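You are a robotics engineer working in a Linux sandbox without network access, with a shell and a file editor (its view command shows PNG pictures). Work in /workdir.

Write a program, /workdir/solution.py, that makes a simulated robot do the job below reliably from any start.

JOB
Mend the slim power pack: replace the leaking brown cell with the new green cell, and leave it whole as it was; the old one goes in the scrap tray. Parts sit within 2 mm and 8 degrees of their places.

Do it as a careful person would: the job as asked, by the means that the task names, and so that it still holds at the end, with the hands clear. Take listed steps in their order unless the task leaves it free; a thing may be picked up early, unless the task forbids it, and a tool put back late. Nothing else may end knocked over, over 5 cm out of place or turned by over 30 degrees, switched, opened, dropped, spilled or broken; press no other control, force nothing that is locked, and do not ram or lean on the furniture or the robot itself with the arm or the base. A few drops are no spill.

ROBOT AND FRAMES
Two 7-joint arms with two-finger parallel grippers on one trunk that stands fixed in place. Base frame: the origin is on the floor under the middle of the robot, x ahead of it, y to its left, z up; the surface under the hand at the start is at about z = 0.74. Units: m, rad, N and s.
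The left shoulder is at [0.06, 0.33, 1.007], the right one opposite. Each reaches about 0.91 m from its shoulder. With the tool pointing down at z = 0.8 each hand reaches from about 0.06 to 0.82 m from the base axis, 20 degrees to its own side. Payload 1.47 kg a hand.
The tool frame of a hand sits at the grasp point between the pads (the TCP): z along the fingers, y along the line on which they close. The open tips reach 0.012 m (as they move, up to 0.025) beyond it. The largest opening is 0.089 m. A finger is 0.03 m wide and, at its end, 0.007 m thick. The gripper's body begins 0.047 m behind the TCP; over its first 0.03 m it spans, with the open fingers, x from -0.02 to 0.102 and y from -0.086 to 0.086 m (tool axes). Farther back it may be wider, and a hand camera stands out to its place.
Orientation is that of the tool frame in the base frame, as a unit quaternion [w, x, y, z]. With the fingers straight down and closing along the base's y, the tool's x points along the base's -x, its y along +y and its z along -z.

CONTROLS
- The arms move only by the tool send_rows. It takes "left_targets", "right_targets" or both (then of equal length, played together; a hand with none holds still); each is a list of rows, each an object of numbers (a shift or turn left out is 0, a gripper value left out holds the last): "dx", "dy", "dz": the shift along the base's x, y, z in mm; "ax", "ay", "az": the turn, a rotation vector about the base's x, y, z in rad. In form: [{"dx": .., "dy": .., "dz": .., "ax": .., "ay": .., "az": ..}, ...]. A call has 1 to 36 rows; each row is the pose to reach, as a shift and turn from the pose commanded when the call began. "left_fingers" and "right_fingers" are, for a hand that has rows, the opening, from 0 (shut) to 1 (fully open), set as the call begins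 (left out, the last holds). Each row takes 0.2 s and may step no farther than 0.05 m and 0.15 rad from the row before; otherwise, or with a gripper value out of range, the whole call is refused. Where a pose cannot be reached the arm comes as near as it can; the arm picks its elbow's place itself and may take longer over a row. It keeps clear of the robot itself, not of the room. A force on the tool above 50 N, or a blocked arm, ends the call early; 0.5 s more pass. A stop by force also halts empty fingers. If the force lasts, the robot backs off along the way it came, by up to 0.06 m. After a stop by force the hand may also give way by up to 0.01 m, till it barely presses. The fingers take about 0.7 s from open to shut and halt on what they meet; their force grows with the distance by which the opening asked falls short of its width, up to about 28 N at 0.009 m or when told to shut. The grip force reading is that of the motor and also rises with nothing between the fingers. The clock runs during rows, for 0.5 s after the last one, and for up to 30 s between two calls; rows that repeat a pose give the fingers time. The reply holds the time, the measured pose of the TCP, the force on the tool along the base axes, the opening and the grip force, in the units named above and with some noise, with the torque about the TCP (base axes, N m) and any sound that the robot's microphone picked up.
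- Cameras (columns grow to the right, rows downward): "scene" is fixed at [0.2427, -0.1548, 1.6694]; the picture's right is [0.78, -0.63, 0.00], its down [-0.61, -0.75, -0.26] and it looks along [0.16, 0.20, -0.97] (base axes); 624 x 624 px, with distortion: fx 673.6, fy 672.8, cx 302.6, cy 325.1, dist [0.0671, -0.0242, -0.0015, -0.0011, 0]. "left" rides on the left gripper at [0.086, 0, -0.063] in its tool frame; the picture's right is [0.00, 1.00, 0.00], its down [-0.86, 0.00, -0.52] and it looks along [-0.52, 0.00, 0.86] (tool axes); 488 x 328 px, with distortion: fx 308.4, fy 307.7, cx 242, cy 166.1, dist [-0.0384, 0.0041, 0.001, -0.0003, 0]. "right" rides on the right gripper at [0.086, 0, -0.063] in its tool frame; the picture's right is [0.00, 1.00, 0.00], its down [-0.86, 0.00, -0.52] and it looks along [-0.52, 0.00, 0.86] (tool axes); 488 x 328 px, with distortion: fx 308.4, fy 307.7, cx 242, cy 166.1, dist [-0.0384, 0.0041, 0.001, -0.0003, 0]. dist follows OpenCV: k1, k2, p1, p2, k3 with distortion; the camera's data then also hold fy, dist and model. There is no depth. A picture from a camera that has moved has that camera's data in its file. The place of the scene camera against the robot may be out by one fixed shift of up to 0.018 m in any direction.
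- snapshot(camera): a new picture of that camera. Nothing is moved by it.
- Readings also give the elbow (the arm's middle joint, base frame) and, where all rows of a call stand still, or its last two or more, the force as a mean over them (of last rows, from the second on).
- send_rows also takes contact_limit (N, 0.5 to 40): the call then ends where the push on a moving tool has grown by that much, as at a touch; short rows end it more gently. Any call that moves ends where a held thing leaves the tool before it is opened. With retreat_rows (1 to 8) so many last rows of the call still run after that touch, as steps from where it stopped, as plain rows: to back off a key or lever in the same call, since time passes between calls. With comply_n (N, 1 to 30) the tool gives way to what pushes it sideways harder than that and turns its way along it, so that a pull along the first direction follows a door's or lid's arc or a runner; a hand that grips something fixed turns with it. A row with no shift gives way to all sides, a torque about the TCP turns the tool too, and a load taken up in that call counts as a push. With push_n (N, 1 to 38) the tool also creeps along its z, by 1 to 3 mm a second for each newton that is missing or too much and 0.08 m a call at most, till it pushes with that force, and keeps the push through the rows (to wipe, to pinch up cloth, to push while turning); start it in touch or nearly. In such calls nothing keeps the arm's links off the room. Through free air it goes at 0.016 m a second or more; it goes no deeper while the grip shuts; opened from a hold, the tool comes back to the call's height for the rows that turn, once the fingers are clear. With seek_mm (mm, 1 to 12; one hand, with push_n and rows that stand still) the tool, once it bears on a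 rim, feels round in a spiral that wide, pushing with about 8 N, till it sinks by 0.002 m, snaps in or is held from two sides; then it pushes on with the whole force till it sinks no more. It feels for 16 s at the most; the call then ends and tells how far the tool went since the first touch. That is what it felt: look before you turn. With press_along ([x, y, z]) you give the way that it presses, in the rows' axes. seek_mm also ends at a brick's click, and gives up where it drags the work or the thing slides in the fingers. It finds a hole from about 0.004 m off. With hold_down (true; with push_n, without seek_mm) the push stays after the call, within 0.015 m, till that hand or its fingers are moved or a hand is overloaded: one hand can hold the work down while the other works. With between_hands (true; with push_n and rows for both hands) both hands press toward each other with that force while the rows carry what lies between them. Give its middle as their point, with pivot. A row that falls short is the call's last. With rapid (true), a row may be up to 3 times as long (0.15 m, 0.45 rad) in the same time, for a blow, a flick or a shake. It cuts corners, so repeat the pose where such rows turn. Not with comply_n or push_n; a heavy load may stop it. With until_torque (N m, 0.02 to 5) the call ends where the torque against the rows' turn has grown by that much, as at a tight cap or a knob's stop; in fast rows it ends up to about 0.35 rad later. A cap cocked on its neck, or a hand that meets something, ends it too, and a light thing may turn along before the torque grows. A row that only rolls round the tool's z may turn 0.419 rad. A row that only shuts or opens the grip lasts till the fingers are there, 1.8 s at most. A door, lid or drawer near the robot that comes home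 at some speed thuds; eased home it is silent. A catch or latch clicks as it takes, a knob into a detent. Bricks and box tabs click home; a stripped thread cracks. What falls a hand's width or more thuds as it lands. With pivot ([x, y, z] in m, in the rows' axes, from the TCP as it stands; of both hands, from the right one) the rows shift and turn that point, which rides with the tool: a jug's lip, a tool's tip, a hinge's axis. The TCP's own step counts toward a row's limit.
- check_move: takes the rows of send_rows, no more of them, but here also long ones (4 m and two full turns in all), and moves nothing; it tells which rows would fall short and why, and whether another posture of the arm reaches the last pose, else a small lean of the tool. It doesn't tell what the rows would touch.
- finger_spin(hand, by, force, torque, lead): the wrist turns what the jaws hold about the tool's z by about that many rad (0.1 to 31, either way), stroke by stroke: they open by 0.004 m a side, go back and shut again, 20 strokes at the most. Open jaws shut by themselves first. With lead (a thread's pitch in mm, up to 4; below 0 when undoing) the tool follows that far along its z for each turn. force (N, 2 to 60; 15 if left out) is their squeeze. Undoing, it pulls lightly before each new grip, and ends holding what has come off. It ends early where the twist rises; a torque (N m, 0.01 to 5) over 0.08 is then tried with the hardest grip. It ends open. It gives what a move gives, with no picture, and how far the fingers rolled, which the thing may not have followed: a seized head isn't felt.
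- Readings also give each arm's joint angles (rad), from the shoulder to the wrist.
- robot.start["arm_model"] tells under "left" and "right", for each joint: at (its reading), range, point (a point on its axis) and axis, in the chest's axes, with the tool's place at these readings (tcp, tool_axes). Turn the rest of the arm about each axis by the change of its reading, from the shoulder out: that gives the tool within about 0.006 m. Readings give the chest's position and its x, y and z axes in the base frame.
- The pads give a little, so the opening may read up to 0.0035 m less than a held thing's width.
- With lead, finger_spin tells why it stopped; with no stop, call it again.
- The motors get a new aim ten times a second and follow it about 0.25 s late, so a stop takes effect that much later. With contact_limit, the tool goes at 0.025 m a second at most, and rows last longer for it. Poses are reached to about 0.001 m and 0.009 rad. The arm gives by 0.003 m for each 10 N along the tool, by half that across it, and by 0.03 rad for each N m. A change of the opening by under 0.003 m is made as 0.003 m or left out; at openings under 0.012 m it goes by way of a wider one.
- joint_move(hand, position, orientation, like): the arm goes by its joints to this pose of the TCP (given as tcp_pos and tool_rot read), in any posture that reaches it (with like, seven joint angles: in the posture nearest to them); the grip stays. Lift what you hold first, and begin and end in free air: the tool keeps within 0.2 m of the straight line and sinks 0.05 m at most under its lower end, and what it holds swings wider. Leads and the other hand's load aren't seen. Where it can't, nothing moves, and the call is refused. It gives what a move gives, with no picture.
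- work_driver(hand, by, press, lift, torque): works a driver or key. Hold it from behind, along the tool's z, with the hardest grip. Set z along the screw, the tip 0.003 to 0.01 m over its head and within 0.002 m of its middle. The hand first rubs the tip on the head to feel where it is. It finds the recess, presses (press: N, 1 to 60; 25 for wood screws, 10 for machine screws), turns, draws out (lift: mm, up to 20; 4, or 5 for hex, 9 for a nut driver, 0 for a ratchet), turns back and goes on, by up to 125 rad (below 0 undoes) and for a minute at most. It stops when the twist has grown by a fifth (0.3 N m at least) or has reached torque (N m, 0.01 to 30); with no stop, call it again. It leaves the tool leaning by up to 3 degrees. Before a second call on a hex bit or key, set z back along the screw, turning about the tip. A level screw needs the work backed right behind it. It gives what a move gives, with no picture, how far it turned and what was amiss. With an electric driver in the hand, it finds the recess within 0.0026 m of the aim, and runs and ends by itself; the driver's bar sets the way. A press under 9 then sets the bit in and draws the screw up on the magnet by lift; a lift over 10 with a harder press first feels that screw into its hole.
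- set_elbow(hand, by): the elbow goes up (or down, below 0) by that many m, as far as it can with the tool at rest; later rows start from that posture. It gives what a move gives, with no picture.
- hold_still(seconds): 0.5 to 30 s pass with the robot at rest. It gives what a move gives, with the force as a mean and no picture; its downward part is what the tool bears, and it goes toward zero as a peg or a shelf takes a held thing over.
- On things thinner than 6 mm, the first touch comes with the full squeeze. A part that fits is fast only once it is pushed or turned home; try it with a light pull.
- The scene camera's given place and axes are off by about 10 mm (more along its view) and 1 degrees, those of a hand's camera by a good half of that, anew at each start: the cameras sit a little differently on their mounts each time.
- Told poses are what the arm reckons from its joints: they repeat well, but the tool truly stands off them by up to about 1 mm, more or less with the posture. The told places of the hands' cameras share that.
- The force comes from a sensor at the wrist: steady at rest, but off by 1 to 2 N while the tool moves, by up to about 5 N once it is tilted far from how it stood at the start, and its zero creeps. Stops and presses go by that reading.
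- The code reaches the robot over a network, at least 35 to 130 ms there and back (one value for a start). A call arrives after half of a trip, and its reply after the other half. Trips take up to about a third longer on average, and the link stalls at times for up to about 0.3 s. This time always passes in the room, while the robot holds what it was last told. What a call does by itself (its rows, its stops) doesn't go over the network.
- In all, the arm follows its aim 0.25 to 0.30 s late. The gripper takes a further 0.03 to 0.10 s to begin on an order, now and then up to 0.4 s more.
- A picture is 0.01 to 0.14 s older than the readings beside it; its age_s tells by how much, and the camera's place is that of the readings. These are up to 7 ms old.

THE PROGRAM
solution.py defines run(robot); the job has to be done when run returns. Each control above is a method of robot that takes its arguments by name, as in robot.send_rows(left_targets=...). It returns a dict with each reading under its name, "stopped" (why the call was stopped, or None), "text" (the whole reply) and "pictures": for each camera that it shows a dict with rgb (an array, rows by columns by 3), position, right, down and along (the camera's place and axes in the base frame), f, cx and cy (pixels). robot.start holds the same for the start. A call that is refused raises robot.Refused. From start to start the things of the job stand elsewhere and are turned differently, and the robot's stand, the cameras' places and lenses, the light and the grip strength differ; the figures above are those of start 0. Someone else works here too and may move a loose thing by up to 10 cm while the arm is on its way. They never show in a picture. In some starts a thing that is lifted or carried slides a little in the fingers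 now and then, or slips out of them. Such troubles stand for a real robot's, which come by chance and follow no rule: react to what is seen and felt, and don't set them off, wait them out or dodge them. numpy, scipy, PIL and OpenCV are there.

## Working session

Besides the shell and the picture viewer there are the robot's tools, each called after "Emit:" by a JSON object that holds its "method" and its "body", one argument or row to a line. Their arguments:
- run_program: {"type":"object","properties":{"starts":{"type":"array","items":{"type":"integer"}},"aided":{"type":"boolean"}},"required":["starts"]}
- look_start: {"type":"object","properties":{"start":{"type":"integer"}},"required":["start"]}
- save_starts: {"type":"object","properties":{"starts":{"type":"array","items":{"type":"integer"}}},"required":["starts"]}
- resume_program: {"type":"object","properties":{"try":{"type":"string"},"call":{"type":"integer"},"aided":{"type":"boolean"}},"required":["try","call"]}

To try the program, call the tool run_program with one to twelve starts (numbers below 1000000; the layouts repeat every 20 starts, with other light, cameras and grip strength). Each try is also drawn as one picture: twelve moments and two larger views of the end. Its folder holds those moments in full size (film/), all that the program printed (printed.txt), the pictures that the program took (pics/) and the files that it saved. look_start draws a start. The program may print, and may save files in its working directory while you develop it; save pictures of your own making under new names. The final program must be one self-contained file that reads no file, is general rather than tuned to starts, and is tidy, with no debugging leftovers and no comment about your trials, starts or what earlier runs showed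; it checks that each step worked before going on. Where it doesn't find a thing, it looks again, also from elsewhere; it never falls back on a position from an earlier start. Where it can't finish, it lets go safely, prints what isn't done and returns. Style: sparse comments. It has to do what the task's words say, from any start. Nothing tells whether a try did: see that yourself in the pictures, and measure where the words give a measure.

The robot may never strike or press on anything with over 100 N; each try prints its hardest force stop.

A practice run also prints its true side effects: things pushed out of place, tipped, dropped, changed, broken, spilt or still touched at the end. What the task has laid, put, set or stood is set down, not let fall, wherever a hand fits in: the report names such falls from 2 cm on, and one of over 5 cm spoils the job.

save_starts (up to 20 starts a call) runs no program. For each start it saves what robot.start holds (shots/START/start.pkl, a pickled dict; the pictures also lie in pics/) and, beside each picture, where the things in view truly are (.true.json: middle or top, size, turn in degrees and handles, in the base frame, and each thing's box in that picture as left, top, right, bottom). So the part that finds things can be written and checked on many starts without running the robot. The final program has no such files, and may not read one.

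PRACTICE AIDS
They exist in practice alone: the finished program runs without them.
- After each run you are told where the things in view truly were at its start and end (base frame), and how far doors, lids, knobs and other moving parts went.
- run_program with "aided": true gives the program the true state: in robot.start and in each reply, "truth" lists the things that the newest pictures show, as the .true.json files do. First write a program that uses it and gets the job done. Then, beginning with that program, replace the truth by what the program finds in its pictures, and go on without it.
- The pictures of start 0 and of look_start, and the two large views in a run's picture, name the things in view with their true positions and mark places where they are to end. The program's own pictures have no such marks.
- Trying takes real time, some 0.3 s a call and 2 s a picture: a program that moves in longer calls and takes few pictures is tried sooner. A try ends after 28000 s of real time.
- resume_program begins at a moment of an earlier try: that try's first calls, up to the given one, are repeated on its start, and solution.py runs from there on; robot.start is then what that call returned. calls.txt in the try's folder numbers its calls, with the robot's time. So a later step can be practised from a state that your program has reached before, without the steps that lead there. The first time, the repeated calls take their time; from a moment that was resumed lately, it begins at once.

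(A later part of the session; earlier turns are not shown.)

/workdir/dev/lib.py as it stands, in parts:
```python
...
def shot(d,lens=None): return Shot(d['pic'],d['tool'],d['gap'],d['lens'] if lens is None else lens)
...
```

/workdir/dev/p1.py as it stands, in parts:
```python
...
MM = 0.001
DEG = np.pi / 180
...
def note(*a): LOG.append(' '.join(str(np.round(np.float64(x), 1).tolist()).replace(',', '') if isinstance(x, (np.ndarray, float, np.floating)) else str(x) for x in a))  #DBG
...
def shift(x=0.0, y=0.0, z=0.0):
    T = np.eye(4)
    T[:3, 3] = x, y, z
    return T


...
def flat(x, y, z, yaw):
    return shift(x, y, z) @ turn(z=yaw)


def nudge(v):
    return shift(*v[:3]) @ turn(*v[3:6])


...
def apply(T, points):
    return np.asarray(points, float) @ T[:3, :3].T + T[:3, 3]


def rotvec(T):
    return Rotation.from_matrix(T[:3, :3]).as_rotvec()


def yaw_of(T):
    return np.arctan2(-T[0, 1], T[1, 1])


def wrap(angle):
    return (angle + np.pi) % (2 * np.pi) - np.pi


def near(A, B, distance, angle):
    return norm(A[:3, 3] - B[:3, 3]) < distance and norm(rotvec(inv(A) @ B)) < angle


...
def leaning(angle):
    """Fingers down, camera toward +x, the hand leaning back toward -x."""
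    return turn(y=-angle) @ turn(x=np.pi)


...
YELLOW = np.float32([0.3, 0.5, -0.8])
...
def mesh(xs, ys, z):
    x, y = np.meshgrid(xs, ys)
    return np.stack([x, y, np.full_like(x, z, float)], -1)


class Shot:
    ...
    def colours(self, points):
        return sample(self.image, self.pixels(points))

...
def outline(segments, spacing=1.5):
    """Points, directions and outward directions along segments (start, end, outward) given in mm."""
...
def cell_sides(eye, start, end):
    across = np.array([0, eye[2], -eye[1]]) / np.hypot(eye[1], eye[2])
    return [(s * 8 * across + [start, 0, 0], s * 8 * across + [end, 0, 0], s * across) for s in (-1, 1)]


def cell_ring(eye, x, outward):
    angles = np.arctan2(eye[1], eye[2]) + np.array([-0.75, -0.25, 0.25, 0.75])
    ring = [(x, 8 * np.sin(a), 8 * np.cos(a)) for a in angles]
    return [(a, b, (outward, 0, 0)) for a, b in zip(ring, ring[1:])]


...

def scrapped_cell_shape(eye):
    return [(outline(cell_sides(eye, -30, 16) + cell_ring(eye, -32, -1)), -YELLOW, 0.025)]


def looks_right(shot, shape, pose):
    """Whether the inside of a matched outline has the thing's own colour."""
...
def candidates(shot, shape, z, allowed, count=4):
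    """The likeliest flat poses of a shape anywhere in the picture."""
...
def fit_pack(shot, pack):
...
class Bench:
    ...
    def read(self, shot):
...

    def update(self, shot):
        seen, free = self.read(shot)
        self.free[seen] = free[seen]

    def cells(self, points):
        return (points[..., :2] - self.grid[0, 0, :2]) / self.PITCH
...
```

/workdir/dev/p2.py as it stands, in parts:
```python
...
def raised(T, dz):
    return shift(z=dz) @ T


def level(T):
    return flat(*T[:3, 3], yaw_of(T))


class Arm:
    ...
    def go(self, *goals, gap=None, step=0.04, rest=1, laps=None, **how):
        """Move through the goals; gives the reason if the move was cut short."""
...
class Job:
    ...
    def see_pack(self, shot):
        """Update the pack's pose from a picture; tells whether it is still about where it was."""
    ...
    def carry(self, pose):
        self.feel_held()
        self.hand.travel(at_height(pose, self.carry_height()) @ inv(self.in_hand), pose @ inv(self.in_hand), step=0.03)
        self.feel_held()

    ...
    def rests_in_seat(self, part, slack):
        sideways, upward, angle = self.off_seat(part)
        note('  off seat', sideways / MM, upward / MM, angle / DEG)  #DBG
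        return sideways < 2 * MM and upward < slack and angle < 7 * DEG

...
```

```bash
cd /workdir && cat dev/p2.py; cat dev/build.sh; cat dev/lib.py
```

```text
class Part:
    """A loose thing. In mm: its origin's height when it lies on the table, half its footprint,
    where the pads' low corner takes it, its width there, and its place in the pack."""

    def __init__(self, name, shape, height, half, grip=(0, 0, 0), width=0, seat=None):
        self.name, self.shape = name, shape
        self.height, self.width = height * MM, width * MM
        self.half, self.grip = np.multiply(half, MM), shift(*np.multiply(grip, MM))
        self.seat = None if seat is None else shift(*np.multiply(seat, MM))
        self.pose, self.seated, self.misses = None, seat is not None, 0

    @property
    def is_cell(self):
        return self.width < 0.02

    def upright(self, pose):
        """The same pose, less any roll of a cell about its axis."""
        x, y, z = pose[:3, 0]
        return flat(*pose[:3, 3], np.arctan2(y, x)) @ turn(y=-np.arcsin(z)) if self.is_cell else pose


HEAD_GRIP = shift(0.047, 0, 0.019) @ leaning(-29 * DEG) @ shift(z=-0.0215)
HOLDER_HOME = flat(0.30, -0.50, 1.06, -90 * DEG) @ leaning(-25 * DEG)
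HALF_TURN = turn(z=np.pi)
CARRY = 0.036


def raised(T, dz):
    return shift(z=dz) @ T


def level(T):
    return flat(*T[:3, 3], yaw_of(T))


class Arm:
    def __init__(self, job, name):
        self.job, self.name = job, name
        self.side = 1 if name == "left" else -1
        self.aim = self.pose

    def read(self, key):
        return self.job.state[f"{self.name}_{key}"]

    @property
    def pose(self):
        w, x, y, z = self.read("tool_rot")
        return shift(*self.read("tcp_pos")) @ turn(*Rotation.from_quat([x, y, z, w]).as_rotvec())

    @property
    def gap(self):
        return self.read("finger_gap")

    def bearing(self, T):
        x, y, _ = apply(T, [0, 0, -0.247])
        return np.arctan2(y - 0.33 * self.side, x - 0.06)

    def path(self, goals, step, swing, laps=None):
        """Poses through the goals, with so many extra laps about the vertical on each leg, and the wrist's roll at the end."""
        poses, here, roll = [], self.aim, self.read("joint angles")[6]
        for goal, lap in zip(goals, laps or [0] * len(goals)):
            spin = wrap(yaw_of(goal) - yaw_of(here)) + 2 * np.pi * lap
            roll += self.side * (spin - wrap(self.bearing(goal) - self.bearing(here)))
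            tip = rotvec(inv(turn(z=spin) @ here) @ goal)
            move = goal[:3, 3] - here[:3, 3]
            count = int(max(norm(move) / step, (abs(spin) + norm(tip)) / swing)) + 1
            for s in np.arange(1, count + 1) / count:
                poses.append(shift(*s * move) @ here @ turn(*here[2, :3] * s * spin) @ turn(*s * tip))
            here = goal
        return poses, roll

    def rows(self, poses):
        rows, last = [], np.zeros(3)
        for T in poses:
            r = rotvec(T @ inv(self.aim))
            other = r * (1 - 2 * np.pi / max(norm(r), 1e-9))
            last = other if norm(other - last) < norm(r - last) else r
            values = np.r_[(T[:3, 3] - self.aim[:3, 3]) / MM, last]
            rows.append(dict(zip(("dx", "dy", "dz", "ax", "ay", "az"), map(float, values))))
        return {f"{self.name}_targets": rows}

    def route(self, goal, *then):
        """Goals and laps that lead over the things to the goal and on, clear of the leaflet and the joints' stops, or None."""
        bench, top = self.job.bench, max(self.aim[2, 3], goal[2, 3])
        start, end = at_height(self.aim, top), at_height(goal, top)
        ways = [([start], [end, goal, *then])]
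        if bench:
            back = shift(*-0.09 * bench.leaflet[:3, 0])
            ways.append(([start, back @ start], [back @ end, end, goal, *then]))
        for before, after in ways:
            goals, options = before + after, []
            for lap in (0, -1, 1):
                laps = [0] * len(before) + [lap] + [0] * (len(after) - 1)
                poses, roll = self.path(goals, 0.3, 0.7, laps)
                if abs(roll) < 3.7:
                    options.append((abs(roll) + 0.9 * abs(lap), laps, poses))
            for _, laps, poses in sorted(options, key=lambda option: option[0]):
                if bench and bench.clearance(self.path(goals, 0.04, 0.2, laps)[0], 0.066) < min(0.005, bench.clearance([self.aim], 0.066) - MM):
                    note('leaflet in the way')  #DBG
                    continue
                text = self.job.robot.check_move(**self.rows(poses))["text"]
                if "every row is in reach" in text:
                    return goals[:len(goals) - len(then)], laps
                note('no route', laps, text[:130].replace('\n', ' '))  #DBG
        return None

    def go(self, *goals, gap=None, step=0.04, rest=1, laps=None, **how):
        """Move through the goals; gives the reason if the move was cut short."""
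        poses = self.path(goals, step, 0.13, laps)[0] or [self.aim]
        poses += poses[-1:] * rest
        if gap is not None:
            how[f"{self.name}_fingers"] = float(min(1, gap / OPEN))
        for i in range(0, len(poses), 30):
            reply = self.job.send(**self.rows(poses[i:i + 30]), **how)
            self.aim = poses[i:i + 30][-1]
            if reply["stopped"] or "out of reach" in reply["text"]:
                note(" stop", self.name, (reply["stopped"] or "out of reach").split("): ")[-1][:95].replace('the force on the tool changed by as much as was asked; the commanded pose now lies on the row', 'touch'), np.array(self.read('ft_force')))  #DBG
                self.aim = self.pose
                return reply["stopped"] or "out of reach"
        # The joints stop a little at random, so only part of a small miss is a lasting error.
        miss = inv(self.aim) @ self.pose
        if goals and norm(miss[:3, 3]) > 0.0015: note(' miss', self.name, six(miss))  #DBG
        if goals and rest and norm(self.read("ft_force")) < 4:
            self.aim = self.aim @ nudge(0.35 * np.r_[miss[:3, 3], rotvec(miss)])
        return None

    def reach(self, goal, *then, **how):
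        """Travel to the goal, if it and the poses that are to follow are in reach."""
        route = self.route(goal, *then)
        if route is not None and self.go(*route[0], laps=route[1], rest=2, **how):
            raise Trouble(f"the {self.name} hand was stopped on its way")
        return route is not None

    def travel(self, goal, *then, **how):
        if not self.reach(goal, *then, **how):
            raise Trouble(f"the place is out of the {self.name} hand's reach")

    def settle(self, goal):
        for _ in range(4):
            if self.go(goal, rest=2) or near(self.pose, goal, 0.7 * MM, 0.7 * DEG):
                break

    def fingers(self, gap):
        self.go(gap=gap, rest=3)

    def lower(self, goal, slow=0.005, limit=3.0):
        """Feel down to the goal, the last stretch slowly; gives how far above it the hand stopped."""
        if self.aim[2, 3] < goal[2, 3] + slow + MM or not self.go(raised(goal, slow), step=3 * MM, contact_limit=limit):
            self.go(goal, step=MM, contact_limit=limit)
        return self.pose[2, 3] - goal[2, 3]


class Job:
    def __init__(self, robot):
        self.robot, self.state, self.sounds = robot, robot.start, []
        self.hand, self.holder = Arm(self, "left"), Arm(self, "right")
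        self.lens, self.table, self.bench, self.pack = LENS, TABLE, None, None
        self.open_shots, self.holding = [], False
        self.held = self.taken = self.in_hand = None
        self.cover = Part("cover", cover_shape, 20, (43, 27), (-6, 0, -13.5), 54, (-17, 0, 27))
        self.clamp = Part("clamp", clamp_shape, 11.3, (21, 20), (-3.5, 0, -7.5), 40, (-16.5, 0, 24))
        self.old = Part("old cell", old_cell_shape, 8, (33, 8), (-4, 0, -2), 16)
        self.new = Part("new cell", new_cell_shape, 8, (33, 8), (-4, 0, -2), 16)
        self.tray = Part("tray", tray_shape, 30, (55, 40))
        self.dump = []  #DBG

    def send(self, **call):
        self.state = self.robot.send_rows(**call)
        self.sounds += [line for line in self.state["text"].splitlines() if line.startswith("heard")]
        if 'heard' in self.state['text']: note('  ', self.sounds[-1])  #DBG
        return self.state

    def look(self, tag=''):
        reply = self.robot.snapshot(camera="left")
        self.truth = reply.get('truth')  #DBG
        self.dump.append(dict(tag=tag, pic=reply['pictures']['left'], tool=self.hand.pose, gap=self.hand.gap, lens=self.lens, pack=self.pack, truth=self.truth, held=self.held and self.held.name, in_hand=self.in_hand, taken=self.taken))  #DBG
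        note('#%d' % (len(self.dump) - 1), tag, 't', self.state['t'], 'gap', self.hand.gap / MM)  #DBG
        return Shot(reply["pictures"]["left"], self.hand.pose, self.hand.gap, self.lens)

    def err(self, name, pose):  #DBG
        key, dz = {'cover': ('cell cover', 10), 'clamp': ('cell clamp', 5.7), 'old cell': ('leaking brown cell', 0), 'new cell': ('green cell', 0), 'tray': ('scrap tray', 15), 'pack': ('slim power pack', -13.5)}[name]  #DBG
        t = [t for t in self.truth or [] if t['name'] == key]  #DBG
        if not t or pose is None: return ''  #DBG
        t.sort(key=lambda t: norm(np.array(t['centre']) - pose[:3, 3]))  #DBG
        return 'err %s tilt %s' % (six(inv(flat(*t[0]['centre'], t[0]['yaw'] * DEG) @ shift(z=dz * MM)) @ pose)[[0, 1, 2, 5]].round(1).tolist(), t[0].get('tilt'))  #DBG

    # Finding

    def survey(self):
        shots = []
        for y in (0.34, 0.17, 0, -0.17):
            if any(self.hand.reach(flat(x, y, TABLE + 0.23, -90 * DEG) @ slant(OPEN), gap=OPEN) for x in (0.46, 0.40)):
                shots.append(self.look('survey'))
        return shots

    def views_round(self, place):
        """Pictures of a place and its surroundings, from low down while something is carried, else of the whole table too."""
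        self.free_pack()
        if place is not None:
            height = self.carry_height() if self.held else self.table + 0.14
            for x, y in ((0, 0), (0.09, 0), (-0.09, 0), (0, 0.11), (0, -0.11)):
                spots = [flat(*place[:2, 3], height, yaw) @ shift(x - 0.055, y) for yaw in (yaw_of(self.hand.aim), -90 * DEG)]
                if any(self.hand.reach(spot @ slant(self.hand.gap), gap=None if self.held else OPEN) for spot in spots):
                    yield self.look('round')
        if self.held is None:
            yield from self.survey()

    def is_other_cell(self, pose):
        if self.new.seat is None:
            return False
        x, y, _ = (inv(self.pack @ shift(y=-2 * self.new.seat[1, 3]) @ self.new.seat) @ pose)[:3, 3]
        return abs(x) < 0.02 and abs(y) < 0.007 and abs(wrap(yaw_of(pose) - yaw_of(self.pack))) < 6 * DEG

    def search(self, part, shots):
        """The best match of a part in these pictures, if there is a good one."""
        best, found = 0.62, None
        for shot in shots:
            for pose in candidates(shot, part.shape, self.table + part.height, self.bench.open_table):
                pose, share = fit([shot], part.shape, pose, (5, 5, 0.5 if part is self.tray else 6, 0.3, 0.3, 6))
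                if share > best and looks_right(shot, part.shape, pose) and not (part is self.new and self.is_other_cell(pose)):
                    best, found = share, level(pose)
        note('search', part.name, best * 100, self.err(part.name, found))  #DBG
        return found

    def find(self, part):
        for shot in self.views_round(part.pose):
            pose = self.search(part, [shot])
            if pose is not None:
                part.pose = pose
                return
        raise Trouble(f"the {part.name} was not found")

    def see_pack(self, shot):
        """Update the pack's pose from a picture; tells whether it is still about where it was."""
        pack = fit_pack(shot, self.pack)
        if pack is None:
            pack = find_pack(shot, self.table, self.bench.open_table)
        if pack is None:
            return False
        note('  pack', six(inv(self.pack) @ pack)[[0, 1, 5]], len(marks_seen(shot, pack)[0]), self.err('pack', pack))  #DBG
        stayed, self.pack = near(pack, self.pack, 5 * MM, 5 * DEG), pack
        self.bench.mark(pack, (0.062, 0.029))
        return stayed

    def find_the_pack(self):
        for shot in self.views_round(None if self.pack is None else self.pack @ shift(0.04)):
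            pack = find_pack(shot, self.table, self.bench.open_table)
            if pack is not None:
                self.pack = pack
                return
        raise Trouble("the pack was not found")

    def check_pack(self, tag=''):
        """A picture in which the pack shows where it was expected."""
        shot = self.look(tag)
        expected = self.pack
        if not self.see_pack(shot):
            if self.pack is expected:
                self.find_the_pack()
            raise Trouble("the pack has moved")
        return shot

    def on_pack(self, part):
        x, y, z = (inv(self.pack) @ part.pose)[:3, 3]
        return abs(x) < 0.075 and abs(y) < 0.04 and z > part.height + 2.5 * MM

    def off_seat(self, part):
        """How far a part is from its seat: sideways, upward, and in angle."""
        off = inv(self.pack @ part.seat) @ part.pose
        if part is self.clamp and off[0, 0] < 0:
            off = off @ HALF_TURN
        return norm(off[:2, 3]), off[2, 3], norm(rotvec(part.upright(off)))

    def opening(self, part):
        if not part.is_cell:
            return part.width + (0.012, 0.006)[part.misses % 2]
        return part.width + (2.2 * MM if self.on_pack(part) else (0.010, 0.004)[part.misses % 2])

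    def ways(self, part):
        """The turns of the hand against a part with which it may take it, best first."""
        plain = abs(wrap(yaw_of(part.pose) - yaw_of(self.pack))) < 90 * DEG
        return [np.eye(4), HALF_TURN] if part is self.new or plain else [HALF_TURN, np.eye(4)]

    def pinpoint(self, part, shots):
        """The pose of a part that may lie high or tilted, from two pictures; None if it is not there."""
        ray = shots[0].eye[:3, 3] - part.pose[:3, 3]
        heights = [part.pose[2, 3]] + [self.table + part.height + z for z in (0, 0.008, 0.016, 0.024)]
        best, found = 0.55, None
        for z in heights:
            start = shift(*ray * (z - part.pose[2, 3]) / ray[2]) @ part.pose
            pose, share = fit(shots, part.shape, start, (6, 6, 5, 0.1 if part.is_cell else 5, 5, 8), (12, 6, 3, 2.5))
            if share > best and looks_right(shots[0], part.shape, pose) and not (part is self.new and self.is_other_cell(pose)):
                best, found = share, part.upright(pose)
            if best > 0.85:
                break
        if found is not None: note('  pinpoint', part.name, 'share', best * 100, 'z', (found[2, 3] - self.table - part.height) / MM, 'tilt', rotvec(inv(level(found)) @ found)[:2] / DEG, self.err(part.name, found))  #DBG
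        if found is not None and near(found, at_height(level(found), self.table + part.height), 2 * MM, 5 * DEG):
< truncated lines 300-426 >
...'  held', part.name, six(inv(shot.tool @ self.taken) @ pose), share * 100, 'wide', six(inv(shot.tool @ self.taken) @ wide), wide_share * 100, self.err(part.name, pose))  #DBG
        part.pose, self.in_hand = pose, inv(shot.tool) @ pose

    def carry(self, pose):
        self.feel_held()
        self.hand.travel(at_height(pose, self.carry_height()) @ inv(self.in_hand), pose @ inv(self.in_hand), step=0.03)
        self.feel_held()

    def set_down(self, pose, slack, opening):
        """Lower the part until it touches, and let go if it is no more than slack above the pose."""
        part = self.held
        short = self.hand.lower(raised(pose, -2 * MM) @ inv(self.in_hand), slack + 3 * MM, 2.5) - 2 * MM
        note('set down', part.name, short / MM)  #DBG
        self.feel_held()
        if short > slack:
            self.hand.go(raised(self.hand.aim, 0.008), step=2 * MM)
            raise Trouble(f"the {part.name} came down on something")
        self.let_go(opening)

    def let_go(self, opening):
        self.held.pose = level(self.hand.pose @ self.in_hand)
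        self.held = None
        self.hand.fingers(opening)
        self.hand.go(raised(self.hand.aim, 0.015), step=0.005, rest=0)
        self.rise()

    def put_aside(self):
        """Lay the held part on a bare spot near the pack, the right way round for the pack."""
        part = self.held
        x, y, _ = (inv(self.pack) @ part.pose)[:3, 3]
        spots = mesh(np.arange(-0.3, 0.011 if self.holding else 0.3, 0.01), np.arange(-0.3, 0.301, 0.01), part.height).reshape(-1, 3)
        tried = []
        for spot in sorted(spots, key=lambda spot: np.hypot(spot[0] - x, spot[1] - y)):
            pose = self.pack @ shift(*spot)
            if part is not self.new and self.in_hand[0, 0] < 0:
                pose = pose @ HALF_TURN
            if any(norm(spot - other) < 0.05 for other in tried) or not self.bench.is_free(at_height(pose, self.table), part.half + [0.02, 0.03]):
                continue
            tool = pose @ inv(self.in_hand)
            if self.bench.clearance([tool, pose @ part.grip @ slant(OPEN)], OPEN) < 0.025:
                continue
            tried.append(spot)
            if self.hand.route(raised(tool, CARRY), tool) is not None:
                note('spot', spot / MM)  #DBG
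                self.carry(pose)
                self.bench.mark(pose, part.half + 0.005)
                self.see_held(self.look('aside'))
                return self.set_down(pose, 4 * MM, part.width + 0.01)
        raise Trouble(f"there is no room to set the {part.name} down")

    def insert(self, hover, slack):
        """Bring the held part over its seat, by pictures that show both, and lower it in."""
        part = self.held
        if part is self.clamp and self.in_hand[0, 0] < 0:
            self.taken, self.in_hand = self.taken @ HALF_TURN, self.in_hand @ HALF_TURN
        back = shift(-3 * MM if part is self.cover else 0)
        self.carry(self.pack @ back @ part.seat)
        self.see_held(self.check_pack('line up ' + part.name))
        self.hand.go(raised(self.pack @ back @ part.seat, hover) @ inv(self.in_hand), step=0.005, rest=2)
        self.see_held(self.check_pack('line up ' + part.name))
        self.hand.settle(raised(self.pack @ part.seat, hover) @ inv(self.in_hand))
        self.set_down(self.pack @ part.seat, slack, part.width + (3.6 * MM if part.is_cell else 0.01))

    def press(self, part):
        """Press a part home with shut fingers; tells whether it snapped in."""
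        tool = self.pack @ part.seat @ shift(z=part.height if part.is_cell else 0) @ leaning(0) @ shift(z=-tip_reach(0))
        self.hand.travel(raised(tool, 0.035), tool, gap=0)
        self.hand.settle(raised(tool, 0.011))
        self.sounds.clear()
        snapped = False
        for force in (17, 15):
            self.hand.go(raised(self.hand.aim, -0.028), step=MM, rest=0, contact_limit=force)
            note('pressed', six(inv(tool) @ self.hand.pose), self.sounds)  #DBG
            snapped = any("snap" in sound or "click" in sound for sound in self.sounds)
            if snapped:
                break
        self.hand.go(raised(self.hand.aim, 0.04), step=0.01)
        return snapped

    # The steps

    def get_bearings(self):
        self.free_pack()
        shots = self.survey()
        self.open_shots = shots + [Shot(self.robot.start["pictures"]["left"], shots[0].tool, OPEN, LENS)]
        self.lens = calibrate(self.open_shots)[0]
        for shot in shots:
            shot.mount(self.lens)
        self.bench = Bench(shots, self.table)
        for part in (self.new, self.tray):
            part.pose = self.search(part, shots)
        self.pack = next((pack for pack in (find_pack(shot, self.table, self.bench.open_table) for shot in shots) if pack is not None), None)
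        if self.pack is None:
            self.find_the_pack()

    def measure_pack(self):
        views = []
        for x, y, z, yaw in ((-20, 0, 110, 0), (0, 40, 60, -20), (0, -40, 60, 20), (20, 0, 42, 0), (-22, 0, 42, 0)):
            if any(self.hand.reach(self.pack @ flat(x * MM, s * y * MM, z * MM, s * yaw * DEG) @ slant(OPEN), gap=OPEN) for s in (1, 0)):
                shot = self.check_pack('cal')
                views.append((shot, *marks_seen(shot, self.pack)))
        if len(views) < 3:
            raise Trouble("the pack is out of reach")
        lens, pack, miss = calibrate(self.open_shots + [view[0] for view in views], views, self.pack)
        if miss > 1.2:
            raise Trouble("the camera's views of the pack do not agree")
        self.lens, self.pack, self.table = lens, pack, pack[2, 3]

    def remove(self, part):
        self.take(part)
        self.put_aside()

    def tell_cells_apart(self):
        self.hand.travel(self.pack @ shift(-0.035, 0, 0.045) @ slant(OPEN), gap=0.05)
        shot = self.check_pack('cells')
        body = mesh(np.arange(-0.02, 0.012, MM), [-0.004, 0.004], 0.007)
        seats = [shift(-16.5 * MM, side * 12.55 * MM, 12 * MM) for side in (-1, 1)]
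        green = [np.median(shot.colours(apply(self.pack @ seat, body)) @ GREEN) for seat in seats]
        note('green', np.array(green) * 100)  #DBG
        if max(green) < 0.15 or min(green) > 0.4 * max(green):
            raise Trouble("the pack does not show one green and one brown cell")
        self.old.seat = self.new.seat = seats[np.argmin(green)]
        self.old.seated = True

    def see_tray(self, shot):
        pose, share = fit([shot], tray_shape, self.tray.pose, (5, 5, 0.5, 0.3, 0.3, 5), (14, 6, 2.5))
        note('  tray', six(inv(self.tray.pose) @ pose)[[0, 1, 5]], share * 100, self.err('tray', pose))  #DBG
        if share < 0.6 or not looks_right(shot, tray_shape, pose):
            self.find(self.tray)
            raise Trouble("the tray has moved")
        self.tray.pose = level(pose)
        self.bench.mark(pose, self.tray.half)

    def old_cell_in_tray(self):
        self.free_pack()
        self.rise()
        views = [flat(*self.tray.pose[:2, 3], self.table + 0.08, yaw) @ shift(-0.05) @ slant(OPEN) for yaw in (yaw_of(self.hand.aim), -90 * DEG)]
        if not any(self.hand.reach(view, gap=OPEN) for view in views):
            raise Trouble("the tray is out of reach")
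        shot = self.look('in tray')
        self.see_tray(shot)
        for pose in candidates(shot, scrapped_cell_shape, self.table + 0.012,
                               lambda points: (abs(apply(inv(self.tray.pose), points)[..., :2]) < self.tray.half - 0.008).all(-1)):
            pose, share = fit([shot], scrapped_cell_shape, pose, (5, 5, 2, 0.1, 2, 6))
            note('  scrapped', share * 100, looks_right(shot, old_cell_shape, pose), self.err('old cell', pose))  #DBG
            if share > 0.5 and looks_right(shot, old_cell_shape, pose):
                return True
        return False

    def scrap_old_cell(self):
        old, tray = self.old, self.tray
        if tray.pose is None:
            self.find(tray)
        if self.held is None and not old.seated and norm((old.pose - tray.pose)[:2, 3]) < 0.1 and self.old_cell_in_tray():
            return
        self.take(old)
        self.free_pack()
        heading = yaw_of(old.pose) - yaw_of(tray.pose)
        for yaw in sorted(np.arange(0, 360, 30) * DEG, key=lambda yaw: abs(wrap(yaw - heading)) + 3 * np.sin(yaw) ** 2):
            tool = at_height(tray.pose, self.table + 0.012) @ turn(z=yaw) @ inv(self.in_hand)
            if self.hand.route(raised(tool, CARRY), tool) is not None:
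                break
        self.carry(at_height(tray.pose, self.table + 0.012) @ turn(z=yaw))
        shot = self.look('tray')
        self.see_held(shot)
        self.see_tray(shot)
        self.hand.go(at_height(tray.pose, self.carry_height()) @ turn(z=yaw) @ inv(self.in_hand))
        self.set_down(at_height(tray.pose, self.table + 0.012) @ turn(z=yaw), 6 * MM, 0.026)
        if not self.old_cell_in_tray():
            raise Trouble("the old cell does not show in the tray")

    def rests_in_seat(self, part, slack):
        sideways, upward, angle = self.off_seat(part)
        note('  off seat', sideways / MM, upward / MM, angle / DEG)  #DBG
        return sideways < 2 * MM and upward < slack and angle < 7 * DEG

    def install(self, part, hover, slack, snaps):
        way = None if self.held else self.locate(part)
        if self.held or not self.rests_in_seat(part, slack):
            self.take(part, way)
            if part is not self.clamp and self.in_hand[0, 0] < 0:
                self.put_aside()
                self.take(part)
            self.insert(hover, slack)
            self.locate(part)
            if not self.rests_in_seat(part, slack):
                raise Trouble(f"the {part.name} did not go into its place")
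        if snaps:
            snapped = self.press(part)
            part.pose = self.pack @ part.seat
            self.locate(part)
            if not self.rests_in_seat(part, (2.5 if snapped else 1) * MM):
                raise Trouble(f"the {part.name} did not snap in")

    def recover(self):
        """Bring both hands to where a step can begin again."""
        if not self.holding:
            self.free_pack()
        if self.held and self.hand.gap < self.held.width - 5 * MM:
            self.held.pose = at_height(level(self.hand.pose @ self.in_hand), self.table + self.held.height)
            self.held = None
        if self.held is None:
            if self.hand.read("grasp_force") > 8 and self.hand.gap > 3 * MM:
                self.hand.fingers(self.hand.gap + 0.005)
            self.rise()

    def attempt(self, step):
        """Run a step until it works; gives the last trouble if it never does."""
        for _ in range(8):
            try:
                self.recover()
                return step()
            except (Trouble, self.robot.Refused) as trouble:
                note('TROUBLE', trouble, [(t['name'], t.get('centre'), t['yaw'], t.get('tilt')) for t in getattr(self, 'truth', None) or [] if t['name'] in ('slim power pack', 'cell cover', 'cell clamp', 'leaking brown cell', 'green cell', 'scrap tray')]); print(LOG[-1].split('[')[0], self.state['t'])  #DBG
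                last = trouble
        return last

    def withdraw(self):
        if self.held:
            self.put_aside()
        self.free_pack()
        self.hand.go(at_height(self.hand.aim, max(self.hand.aim[2, 3], self.table + 0.16)))

    def run(self):
        steps = [("find the things", self.get_bearings),
                 ("measure the pack", self.measure_pack),
                 ("take the cover off", lambda: self.remove(self.cover)),
                 ("take the clamp out", lambda: self.remove(self.clamp)),
                 ("tell the cells apart", self.tell_cells_apart),
                 ("put the old cell in the scrap tray", self.scrap_old_cell),
                 ("fit the new cell", lambda: self.install(self.new, 16 * MM, 9 * MM, True)),
                 ("put the clamp back", lambda: self.install(self.clamp, 9.5 * MM, 2.5 * MM, False)),
                 ("put the cover back", lambda: self.install(self.cover, 21 * MM, 4.5 * MM, True))]
        for i, (name, step) in enumerate(steps):
            note('==', name)  #DBG
            trouble = self.attempt(step)
            if trouble:
                print(f"Stopped because {trouble}. Not done: {'; '.join(name for name, _ in steps[i:])}.")
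                break
        else:
            print("The pack is mended and the old cell is in the scrap tray.")
        self.attempt(self.withdraw)


def run(robot):
    job = Job(robot)  #DBG
    try: return job.run()  #DBG
    except Exception: import traceback; note(traceback.format_exc()); return print(LOG[-1][-400:])  #DBG
    finally: pickle.dump(job.dump, open('data.pkl', 'wb')); open('log.txt', 'w').write('\n'.join(LOG) + '\n')  #DBG
    Job(robot).run()
#!/bin/bash
cd /workdir
if [ "$1" = final ]; then cat dev/p1.py dev/p2.py | grep -v '#DBG' | sed -E "s/look\(('[^']*'( \+ [a-z.]+)?)\)/look()/g; s/def look\(self, tag=''\)/def look(self)/" > solution.py; else cat dev/p1.py dev/p2.py > solution.py; fi
python -m py_compile solution.py && wc -l solution.py
exec(open('/workdir/dev/p1.py').read())
import glob,sys,os,json
from PIL import Image, ImageDraw
np.set_printoptions(precision=2,suppress=True,linewidth=200)
KEY={'cover':('cell cover',10),'clamp':('cell clamp',5.7),'old':('leaking brown cell',0),'new':('green cell',0),'tray':('scrap tray',15),'pack':('slim power pack',-13.5),'rest':('cell rest',0)}
def tru(d,name,close=None):
    k,dz=KEY[name];t=[t for t in d['truth'] or [] if t['name']==k]
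    if not t: return None
    if close is not None: t.sort(key=lambda t:norm(np.array(t['centre'])-close[:3,3]))
    return flat(*t[0]['centre'],t[0]['yaw']*DEG)@shift(z=dz*MM)
def load(run): return pickle.load(open(run if run.endswith('pkl') else f'/workdir/runs/{run}/data.pkl','rb'))
def shot(d,lens=None): return Shot(d['pic'],d['tool'],d['gap'],d['lens'] if lens is None else lens)
def draw(s,shape=None,pose=None,size=180,sc=3,label='',centre=None):
    c=s.pixels(pose[:3,3]) if centre is None else np.array(centre);o=(c-size/2).round().astype(int)
    im=Image.fromarray((255*(s.image/2.2).clip(0,1)**0.65).astype('uint8')).crop((*o,*(o+size))).resize((int(size*sc),)*2,Image.BICUBIC);dr=ImageDraw.Draw(im)
    if shape:
        for lines,colour,least in shape(apply(inv(pose),s.eye[:3,3])/MM):
            uv,n,f=s.edges(pose,lines,colour,2.5,least);P=apply(pose,lines[0]);m=s.pixels(P);vis=s.sees(P)
            for a,b,nn,ok,v in zip(m,uv,n,f,vis):
                x,y=(a-o+0.5)*sc;good=ok and abs((a-b)@nn)<1.2
                dr.ellipse((x-1,y-1,x+1,y+1),fill=(0,0,255) if not v else (0,255,255) if good else (255,0,0))
    dr.text((3,3),label,fill=(255,255,0));return im
def sheet(ims,cols):
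    w,h=ims[0].size;W=Image.new('RGB',(min(cols,len(ims))*w,((len(ims)-1)//cols+1)*h))
    for k,i in enumerate(ims): W.paste(i,((k%cols)*w,(k//cols)*h))
    W.save('/tmp/m.png')
```

```bash
cd /workdir && sed -n 292,432p dev/p2.py
```

```text
            start = shift(*ray * (z - part.pose[2, 3]) / ray[2]) @ part.pose
            pose, share = fit(shots, part.shape, start, (6, 6, 5, 0.1 if part.is_cell else 5, 5, 8), (12, 6, 3, 2.5))
            if share > best and looks_right(shots[0], part.shape, pose) and not (part is self.new and self.is_other_cell(pose)):
                best, found = share, part.upright(pose)
            if best > 0.85:
                break
        if found is not None: note('  pinpoint', part.name, 'share', best * 100, 'z', (found[2, 3] - self.table - part.height) / MM, 'tilt', rotvec(inv(level(found)) @ found)[:2] / DEG, self.err(part.name, found))  #DBG
        if found is not None and near(found, at_height(level(found), self.table + part.height), 2 * MM, 5 * DEG):
            found = fit(shots, part.shape, at_height(level(found), self.table + part.height), (3, 3, 0.3, 0.05, 0.05, 3), (4, 2.5))[0]
        return found

    def locate(self, part):
        """Measure where a loose part lies, ending above it; gives the turn of the hand against it."""
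        for _ in range(4):
            if part.pose is None:
                self.find(part)
            self.free_pack()
            for way in self.ways(part):
                grip = level(part.pose) @ way @ part.grip @ slant(part.width)
                aside = level(part.pose) @ way @ shift(-0.035, 0.03 * np.sign(np.sin(yaw_of(grip)) + 1e-9), 0.065) @ slant(OPEN)
                self.rise()
                if self.hand.reach(aside, raised(grip, 0.04), grip, gap=OPEN):
                    break
            else:
                raise Trouble(f"the {part.name} is out of reach")
            shots = [self.look('aside ' + part.name)]
            self.hand.go(level(part.pose) @ way @ shift(-0.012, 0, 0.035) @ slant(OPEN), gap=part.width + 0.03, rest=3)
            shots.append(self.look('above ' + part.name))
            for shot in shots:
                if fit_pack(shot, self.pack) is not None:
                    self.see_pack(shot)
            pose = self.pinpoint(part, shots)
            if pose is None:
                self.find(part)
                continue
            expected, part.pose = part.pose, pose
            if near(level(pose), level(expected), 0.015, 15 * DEG):
                return way
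        raise Trouble(f"the {part.name} could not be made out")

    # Handling

    def carry_height(self):
        return self.table + CARRY + self.held.height

    def rise(self):
        """Take the empty hand straight up, over everything on the table."""
        if self.hand.aim[2, 3] < self.table + 0.085:
            self.hand.go(at_height(self.hand.aim, self.table + 0.09), step=0.015)

    def hold_pack(self):
        if self.holding:
            return
        self.rise()
        self.hand.travel(self.pack @ shift(-0.035, 0, 0.06) @ slant(OPEN), gap=0.066)
        self.check_pack('before holder')
        grip = self.pack @ HEAD_GRIP
        self.holder.travel(self.pack @ shift(0.04, 0, 0.16) @ HEAD_GRIP, raised(grip, 0.03), grip, gap=0.066)
        self.holder.go(raised(grip, 0.03), rest=2)
        self.check_pack('holder above')
        grip = self.pack @ HEAD_GRIP
        self.holder.settle(raised(grip, 0.025))
        if self.holder.lower(grip, 0.002) > 3 * MM:
            raise Trouble("the holding hand met something")
        self.holder.fingers(0)
        note('holder gap', self.holder.gap / MM, np.array(self.holder.read('ft_force')))  #DBG
        if abs(self.holder.gap - 0.053) > 0.004:
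            raise Trouble("the holding hand missed the pack")
        self.holding = True

    def free_pack(self):
        if self.holder.aim[2, 3] < self.table + 0.15:
            self.holder.fingers(0.066)
            self.holding = False
            self.holder.go(raised(self.holder.aim, 0.03), level(self.holder.aim) @ shift(0.04, 0, 0.15) @ leaning(-29 * DEG))
        if not near(self.holder.aim, HOLDER_HOME, 0.02, 0.1):
            self.holder.travel(HOLDER_HOME, gap=0.066)

    def take(self, part, way=None):
        """Take hold of a part, wherever it is, and lift it to the carrying height."""
        if self.held is not part:
            if not part.seated:
                way = self.locate(part) if way is None else way
                sideways, upward, angle = self.off_seat(part)
                part.seated = part is not self.new and sideways < 2.5 * MM and upward < 3 * MM and angle < 5 * DEG
            if part.seated:
                way = np.eye(4)
                self.hover_over_seat(part)
            along = (0, 0.008, -0.008)[part.misses % 3] if part.is_cell and not part.seated else 0
            grip = part.pose @ way @ shift(along) @ part.grip @ slant(part.width)
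            self.hand.go(raised(grip, 0.025), gap=self.opening(part), rest=2)
            self.hand.settle(raised(grip, 0.016))
            short = self.hand.lower(grip)
            note('short', short / MM)  #DBG
            part.misses += 1
            if short > 3.5 * MM:
                raise Trouble(f"the fingers met something beside the {part.name}")
            self.hand.fingers(0)
            note('grip', part.name, self.hand.gap / MM, np.array(self.hand.read('ft_force')), self.hand.read('grasp_force'))  #DBG
            part.seated = False
            if abs(self.hand.gap + 0.5 * MM - part.width) > 3 * MM:
                raise Trouble(f"the fingers missed the {part.name}")
            self.held, part.misses = part, 0
            self.taken = self.in_hand = inv(self.hand.pose) @ part.pose
            self.hand.go(raised(self.hand.aim, 0.012), step=1.5 * MM)
        self.feel_held()
        self.hand.go(raised(self.hand.aim, max(0, self.carry_height() - part.pose[2, 3])), step=0.01, rest=2)
        self.see_held(self.look('lifted'))

    def hover_over_seat(self, part):
        self.hold_pack()
        self.hand.travel(at_height(self.pack @ part.seat @ part.grip, self.table + 0.04) @ slant(part.width), gap=part.width + 0.012)
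        shot = self.check_pack('over ' + part.name)
        part.pose = self.pack @ part.seat
        pose, share = fit([shot], part.shape, part.pose, (3, 3, 0.5, 0.3, 0.3, 3))
        note('  fit', part.name, six(inv(part.pose) @ pose), 'share', share * 100, looks_right(shot, part.shape, pose), self.err(part.name, pose))  #DBG
        if share < 0.45 or not near(pose, part.pose, 3 * MM, 5 * DEG):
            part.seated = False
            raise Trouble(f"the {part.name} is not in its place in the pack")

    def feel_held(self):
        part = self.held
        if self.hand.gap < part.width - 5 * MM:
            self.held = None
            part.pose = at_height(level(self.hand.pose @ self.in_hand), self.table + part.height)
            raise Trouble(f"the {part.name} slipped out of the fingers")
        part.pose = self.hand.pose @ self.in_hand

    def see_held(self, shot):
        """Measure how the part sits between the fingers."""
        self.feel_held()
        part = self.held
        pose, share = fit([shot], part.shape, shot.tool @ self.taken, (2, 1, 0.4, 0.3, 0.7, 1))
        wide, wide_share = fit([shot], part.shape, shot.tool @ self.taken, (5, 1, 4, 0.3, 8, 1), (16, 8, 4, 2.5))  #DBG
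        note('  held', part.name, six(inv(shot.tool @ self.taken) @ pose), share * 100, 'wide', six(inv(shot.tool @ self.taken) @ wide), wide_share * 100, self.err(part.name, pose))  #DBG
        part.pose, self.in_hand = pose, inv(shot.tool) @ pose

    def carry(self, pose):
        self.feel_held()
        self.hand.travel(at_height(pose, self.carry_height()) @ inv(self.in_hand), pose @ inv(self.in_hand), step=0.03)
        self.feel_held()
```

```bash
cd /workdir && python - <<'EOF'
import re
p1=open('dev/p1.py').read(); p2=open('dev/p2.py').read()
def rep(s,a,b,n=1):
    assert s.count(a)>=1,a
    assert n==0 or s.count(a)==n,(a,s.count(a))
    return s.replace(a,b)
p1=rep(p1,'''def scrapped_cell_shape(eye):
    return [(outline(cell_sides(eye, -30, 16) + cell_ring(eye, -32, -1)), -YELLOW, 0.025)]


''','')
p1=rep(p1,'''    def update(self, shot):
        seen, free = self.read(shot)
        self.free[seen] = free[seen]

''','')
p2=rep(p2,'''def level(T):
    return flat(*T[:3, 3], yaw_of(T))
''','''def level(T):
    return flat(*T[:3, 3], yaw_of(T))


def heading(tool):
    return wrap(yaw_of(tool) + np.pi)
''')
p2=rep(p2,"for yaw in (yaw_of(self.hand.aim), -90 * DEG)]","for yaw in (heading(self.hand.aim), -90 * DEG)]",2)
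p2=rep(p2,"np.sign(np.sin(yaw_of(grip)) + 1e-9)","np.sign(heading(grip) + 1e-9)")
p2=rep(p2,'''            self.holder.go(raised(self.holder.aim, 0.03), level(self.holder.aim) @ shift(0.04, 0, 0.15) @ leaning(-29 * DEG))
''','''            self.holder.go(raised(self.holder.aim, 0.03), shift(*0.04 * self.pack[:2, 0], 0.15) @ self.holder.aim)
''')
p2=rep(p2,'''                self.aim = self.pose
                return reply["stopped"] or "out of reach"
''','''                self.aim = self.pose
                return reply["stopped"] or "out of reach"
''')
p2=rep(p2,'''        if goals and rest and norm(self.read("ft_force")) < 4:
            self.aim = self.aim @ nudge(0.35 * np.r_[miss[:3, 3], rotvec(miss)])
''','''        if goals and rest and norm(self.read("ft_force")) < 4:
            self.aim = self.aim @ nudge((0.35 if norm(miss[:3, 3]) < 3 * MM else 1) * np.r_[miss[:3, 3], rotvec(miss)])
''')
p2=rep(p2,'''        self.sounds += [line''','''        for arm in (self.hand, self.holder):
            if f"{arm.name}_targets" not in call and not near(arm.aim, arm.pose, 5 * MM, 3 * DEG):
                arm.aim = arm.pose
        self.sounds += [line''')
p2=rep(p2,'''        self.sounds.clear()
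        snapped = False
        for force in (17, 15):
            self.hand.go(raised(self.hand.aim, -0.028), step=MM, rest=0, contact_limit=force)
''','''        self.sounds.clear()
        for force in (19, 30) if part.is_cell else (26, 34):
            self.hand.go(raised(tool, -0.024), step=1.2 * MM, rest=0, contact_limit=force)
''')
p2=rep(p2,'''            for shot in shots:
                if fit_pack(shot, self.pack) is not None:
                    self.see_pack(shot)
''','''            if norm((part.pose - self.pack)[:2, 3]) < 0.07:
                any(self.see_pack(shot) for shot in shots[::-1])
''')
p2=rep(p2,'''        back = shift(-3 * MM if part is self.cover else 0)
        self.carry(self.pack @ back @ part.seat)
''','''        self.carry(self.pack @ part.seat)
''')
p2=rep(p2,"raised(self.pack @ back @ part.seat, hover)","raised(self.pack @ part.seat, hover)")
a=p2.index("        for pose in candidates(shot, scrapped_cell_shape"); b=p2.index("    def scrap_old_cell")
p2=p2[:a]+'''        _, g, b = shot.colours(apply(self.tray.pose, mesh(np.arange(-50, 51), np.arange(-35, 36), -18) * MM)).reshape(-1, 3).T
        note('  brown', ((g < 0.75 * np.median(g)) & (b > 0.52 * g)).sum())  #DBG
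        return ((g < 0.75 * np.median(g)) & (b > 0.52 * g)).sum() > 200

'''+p2[b:]
p2=rep(p2,'''        heading = yaw_of(old.pose) - yaw_of(tray.pose)
        for yaw in sorted(np.arange(0, 360, 30) * DEG, key=lambda yaw: abs(wrap(yaw - heading)) + 3 * np.sin(yaw) ** 2):''','''        now = yaw_of(old.pose) - yaw_of(tray.pose)
        for yaw in sorted(np.arange(0, 360, 30) * DEG, key=lambda yaw: abs(wrap(yaw - now)) + 3 * np.sin(yaw) ** 2):''')
p2=rep(p2,'''            if not self.rests_in_seat(part, (2.5 if snapped else 1) * MM):
''','''            if not (snapped and self.rests_in_seat(part, 2.5 * MM)):
''')
open('dev/p1.py','w').write(p1); open('dev/p2.py','w').write(p2)
EOF
dev/build.sh
```

```text
1162 solution.py
```

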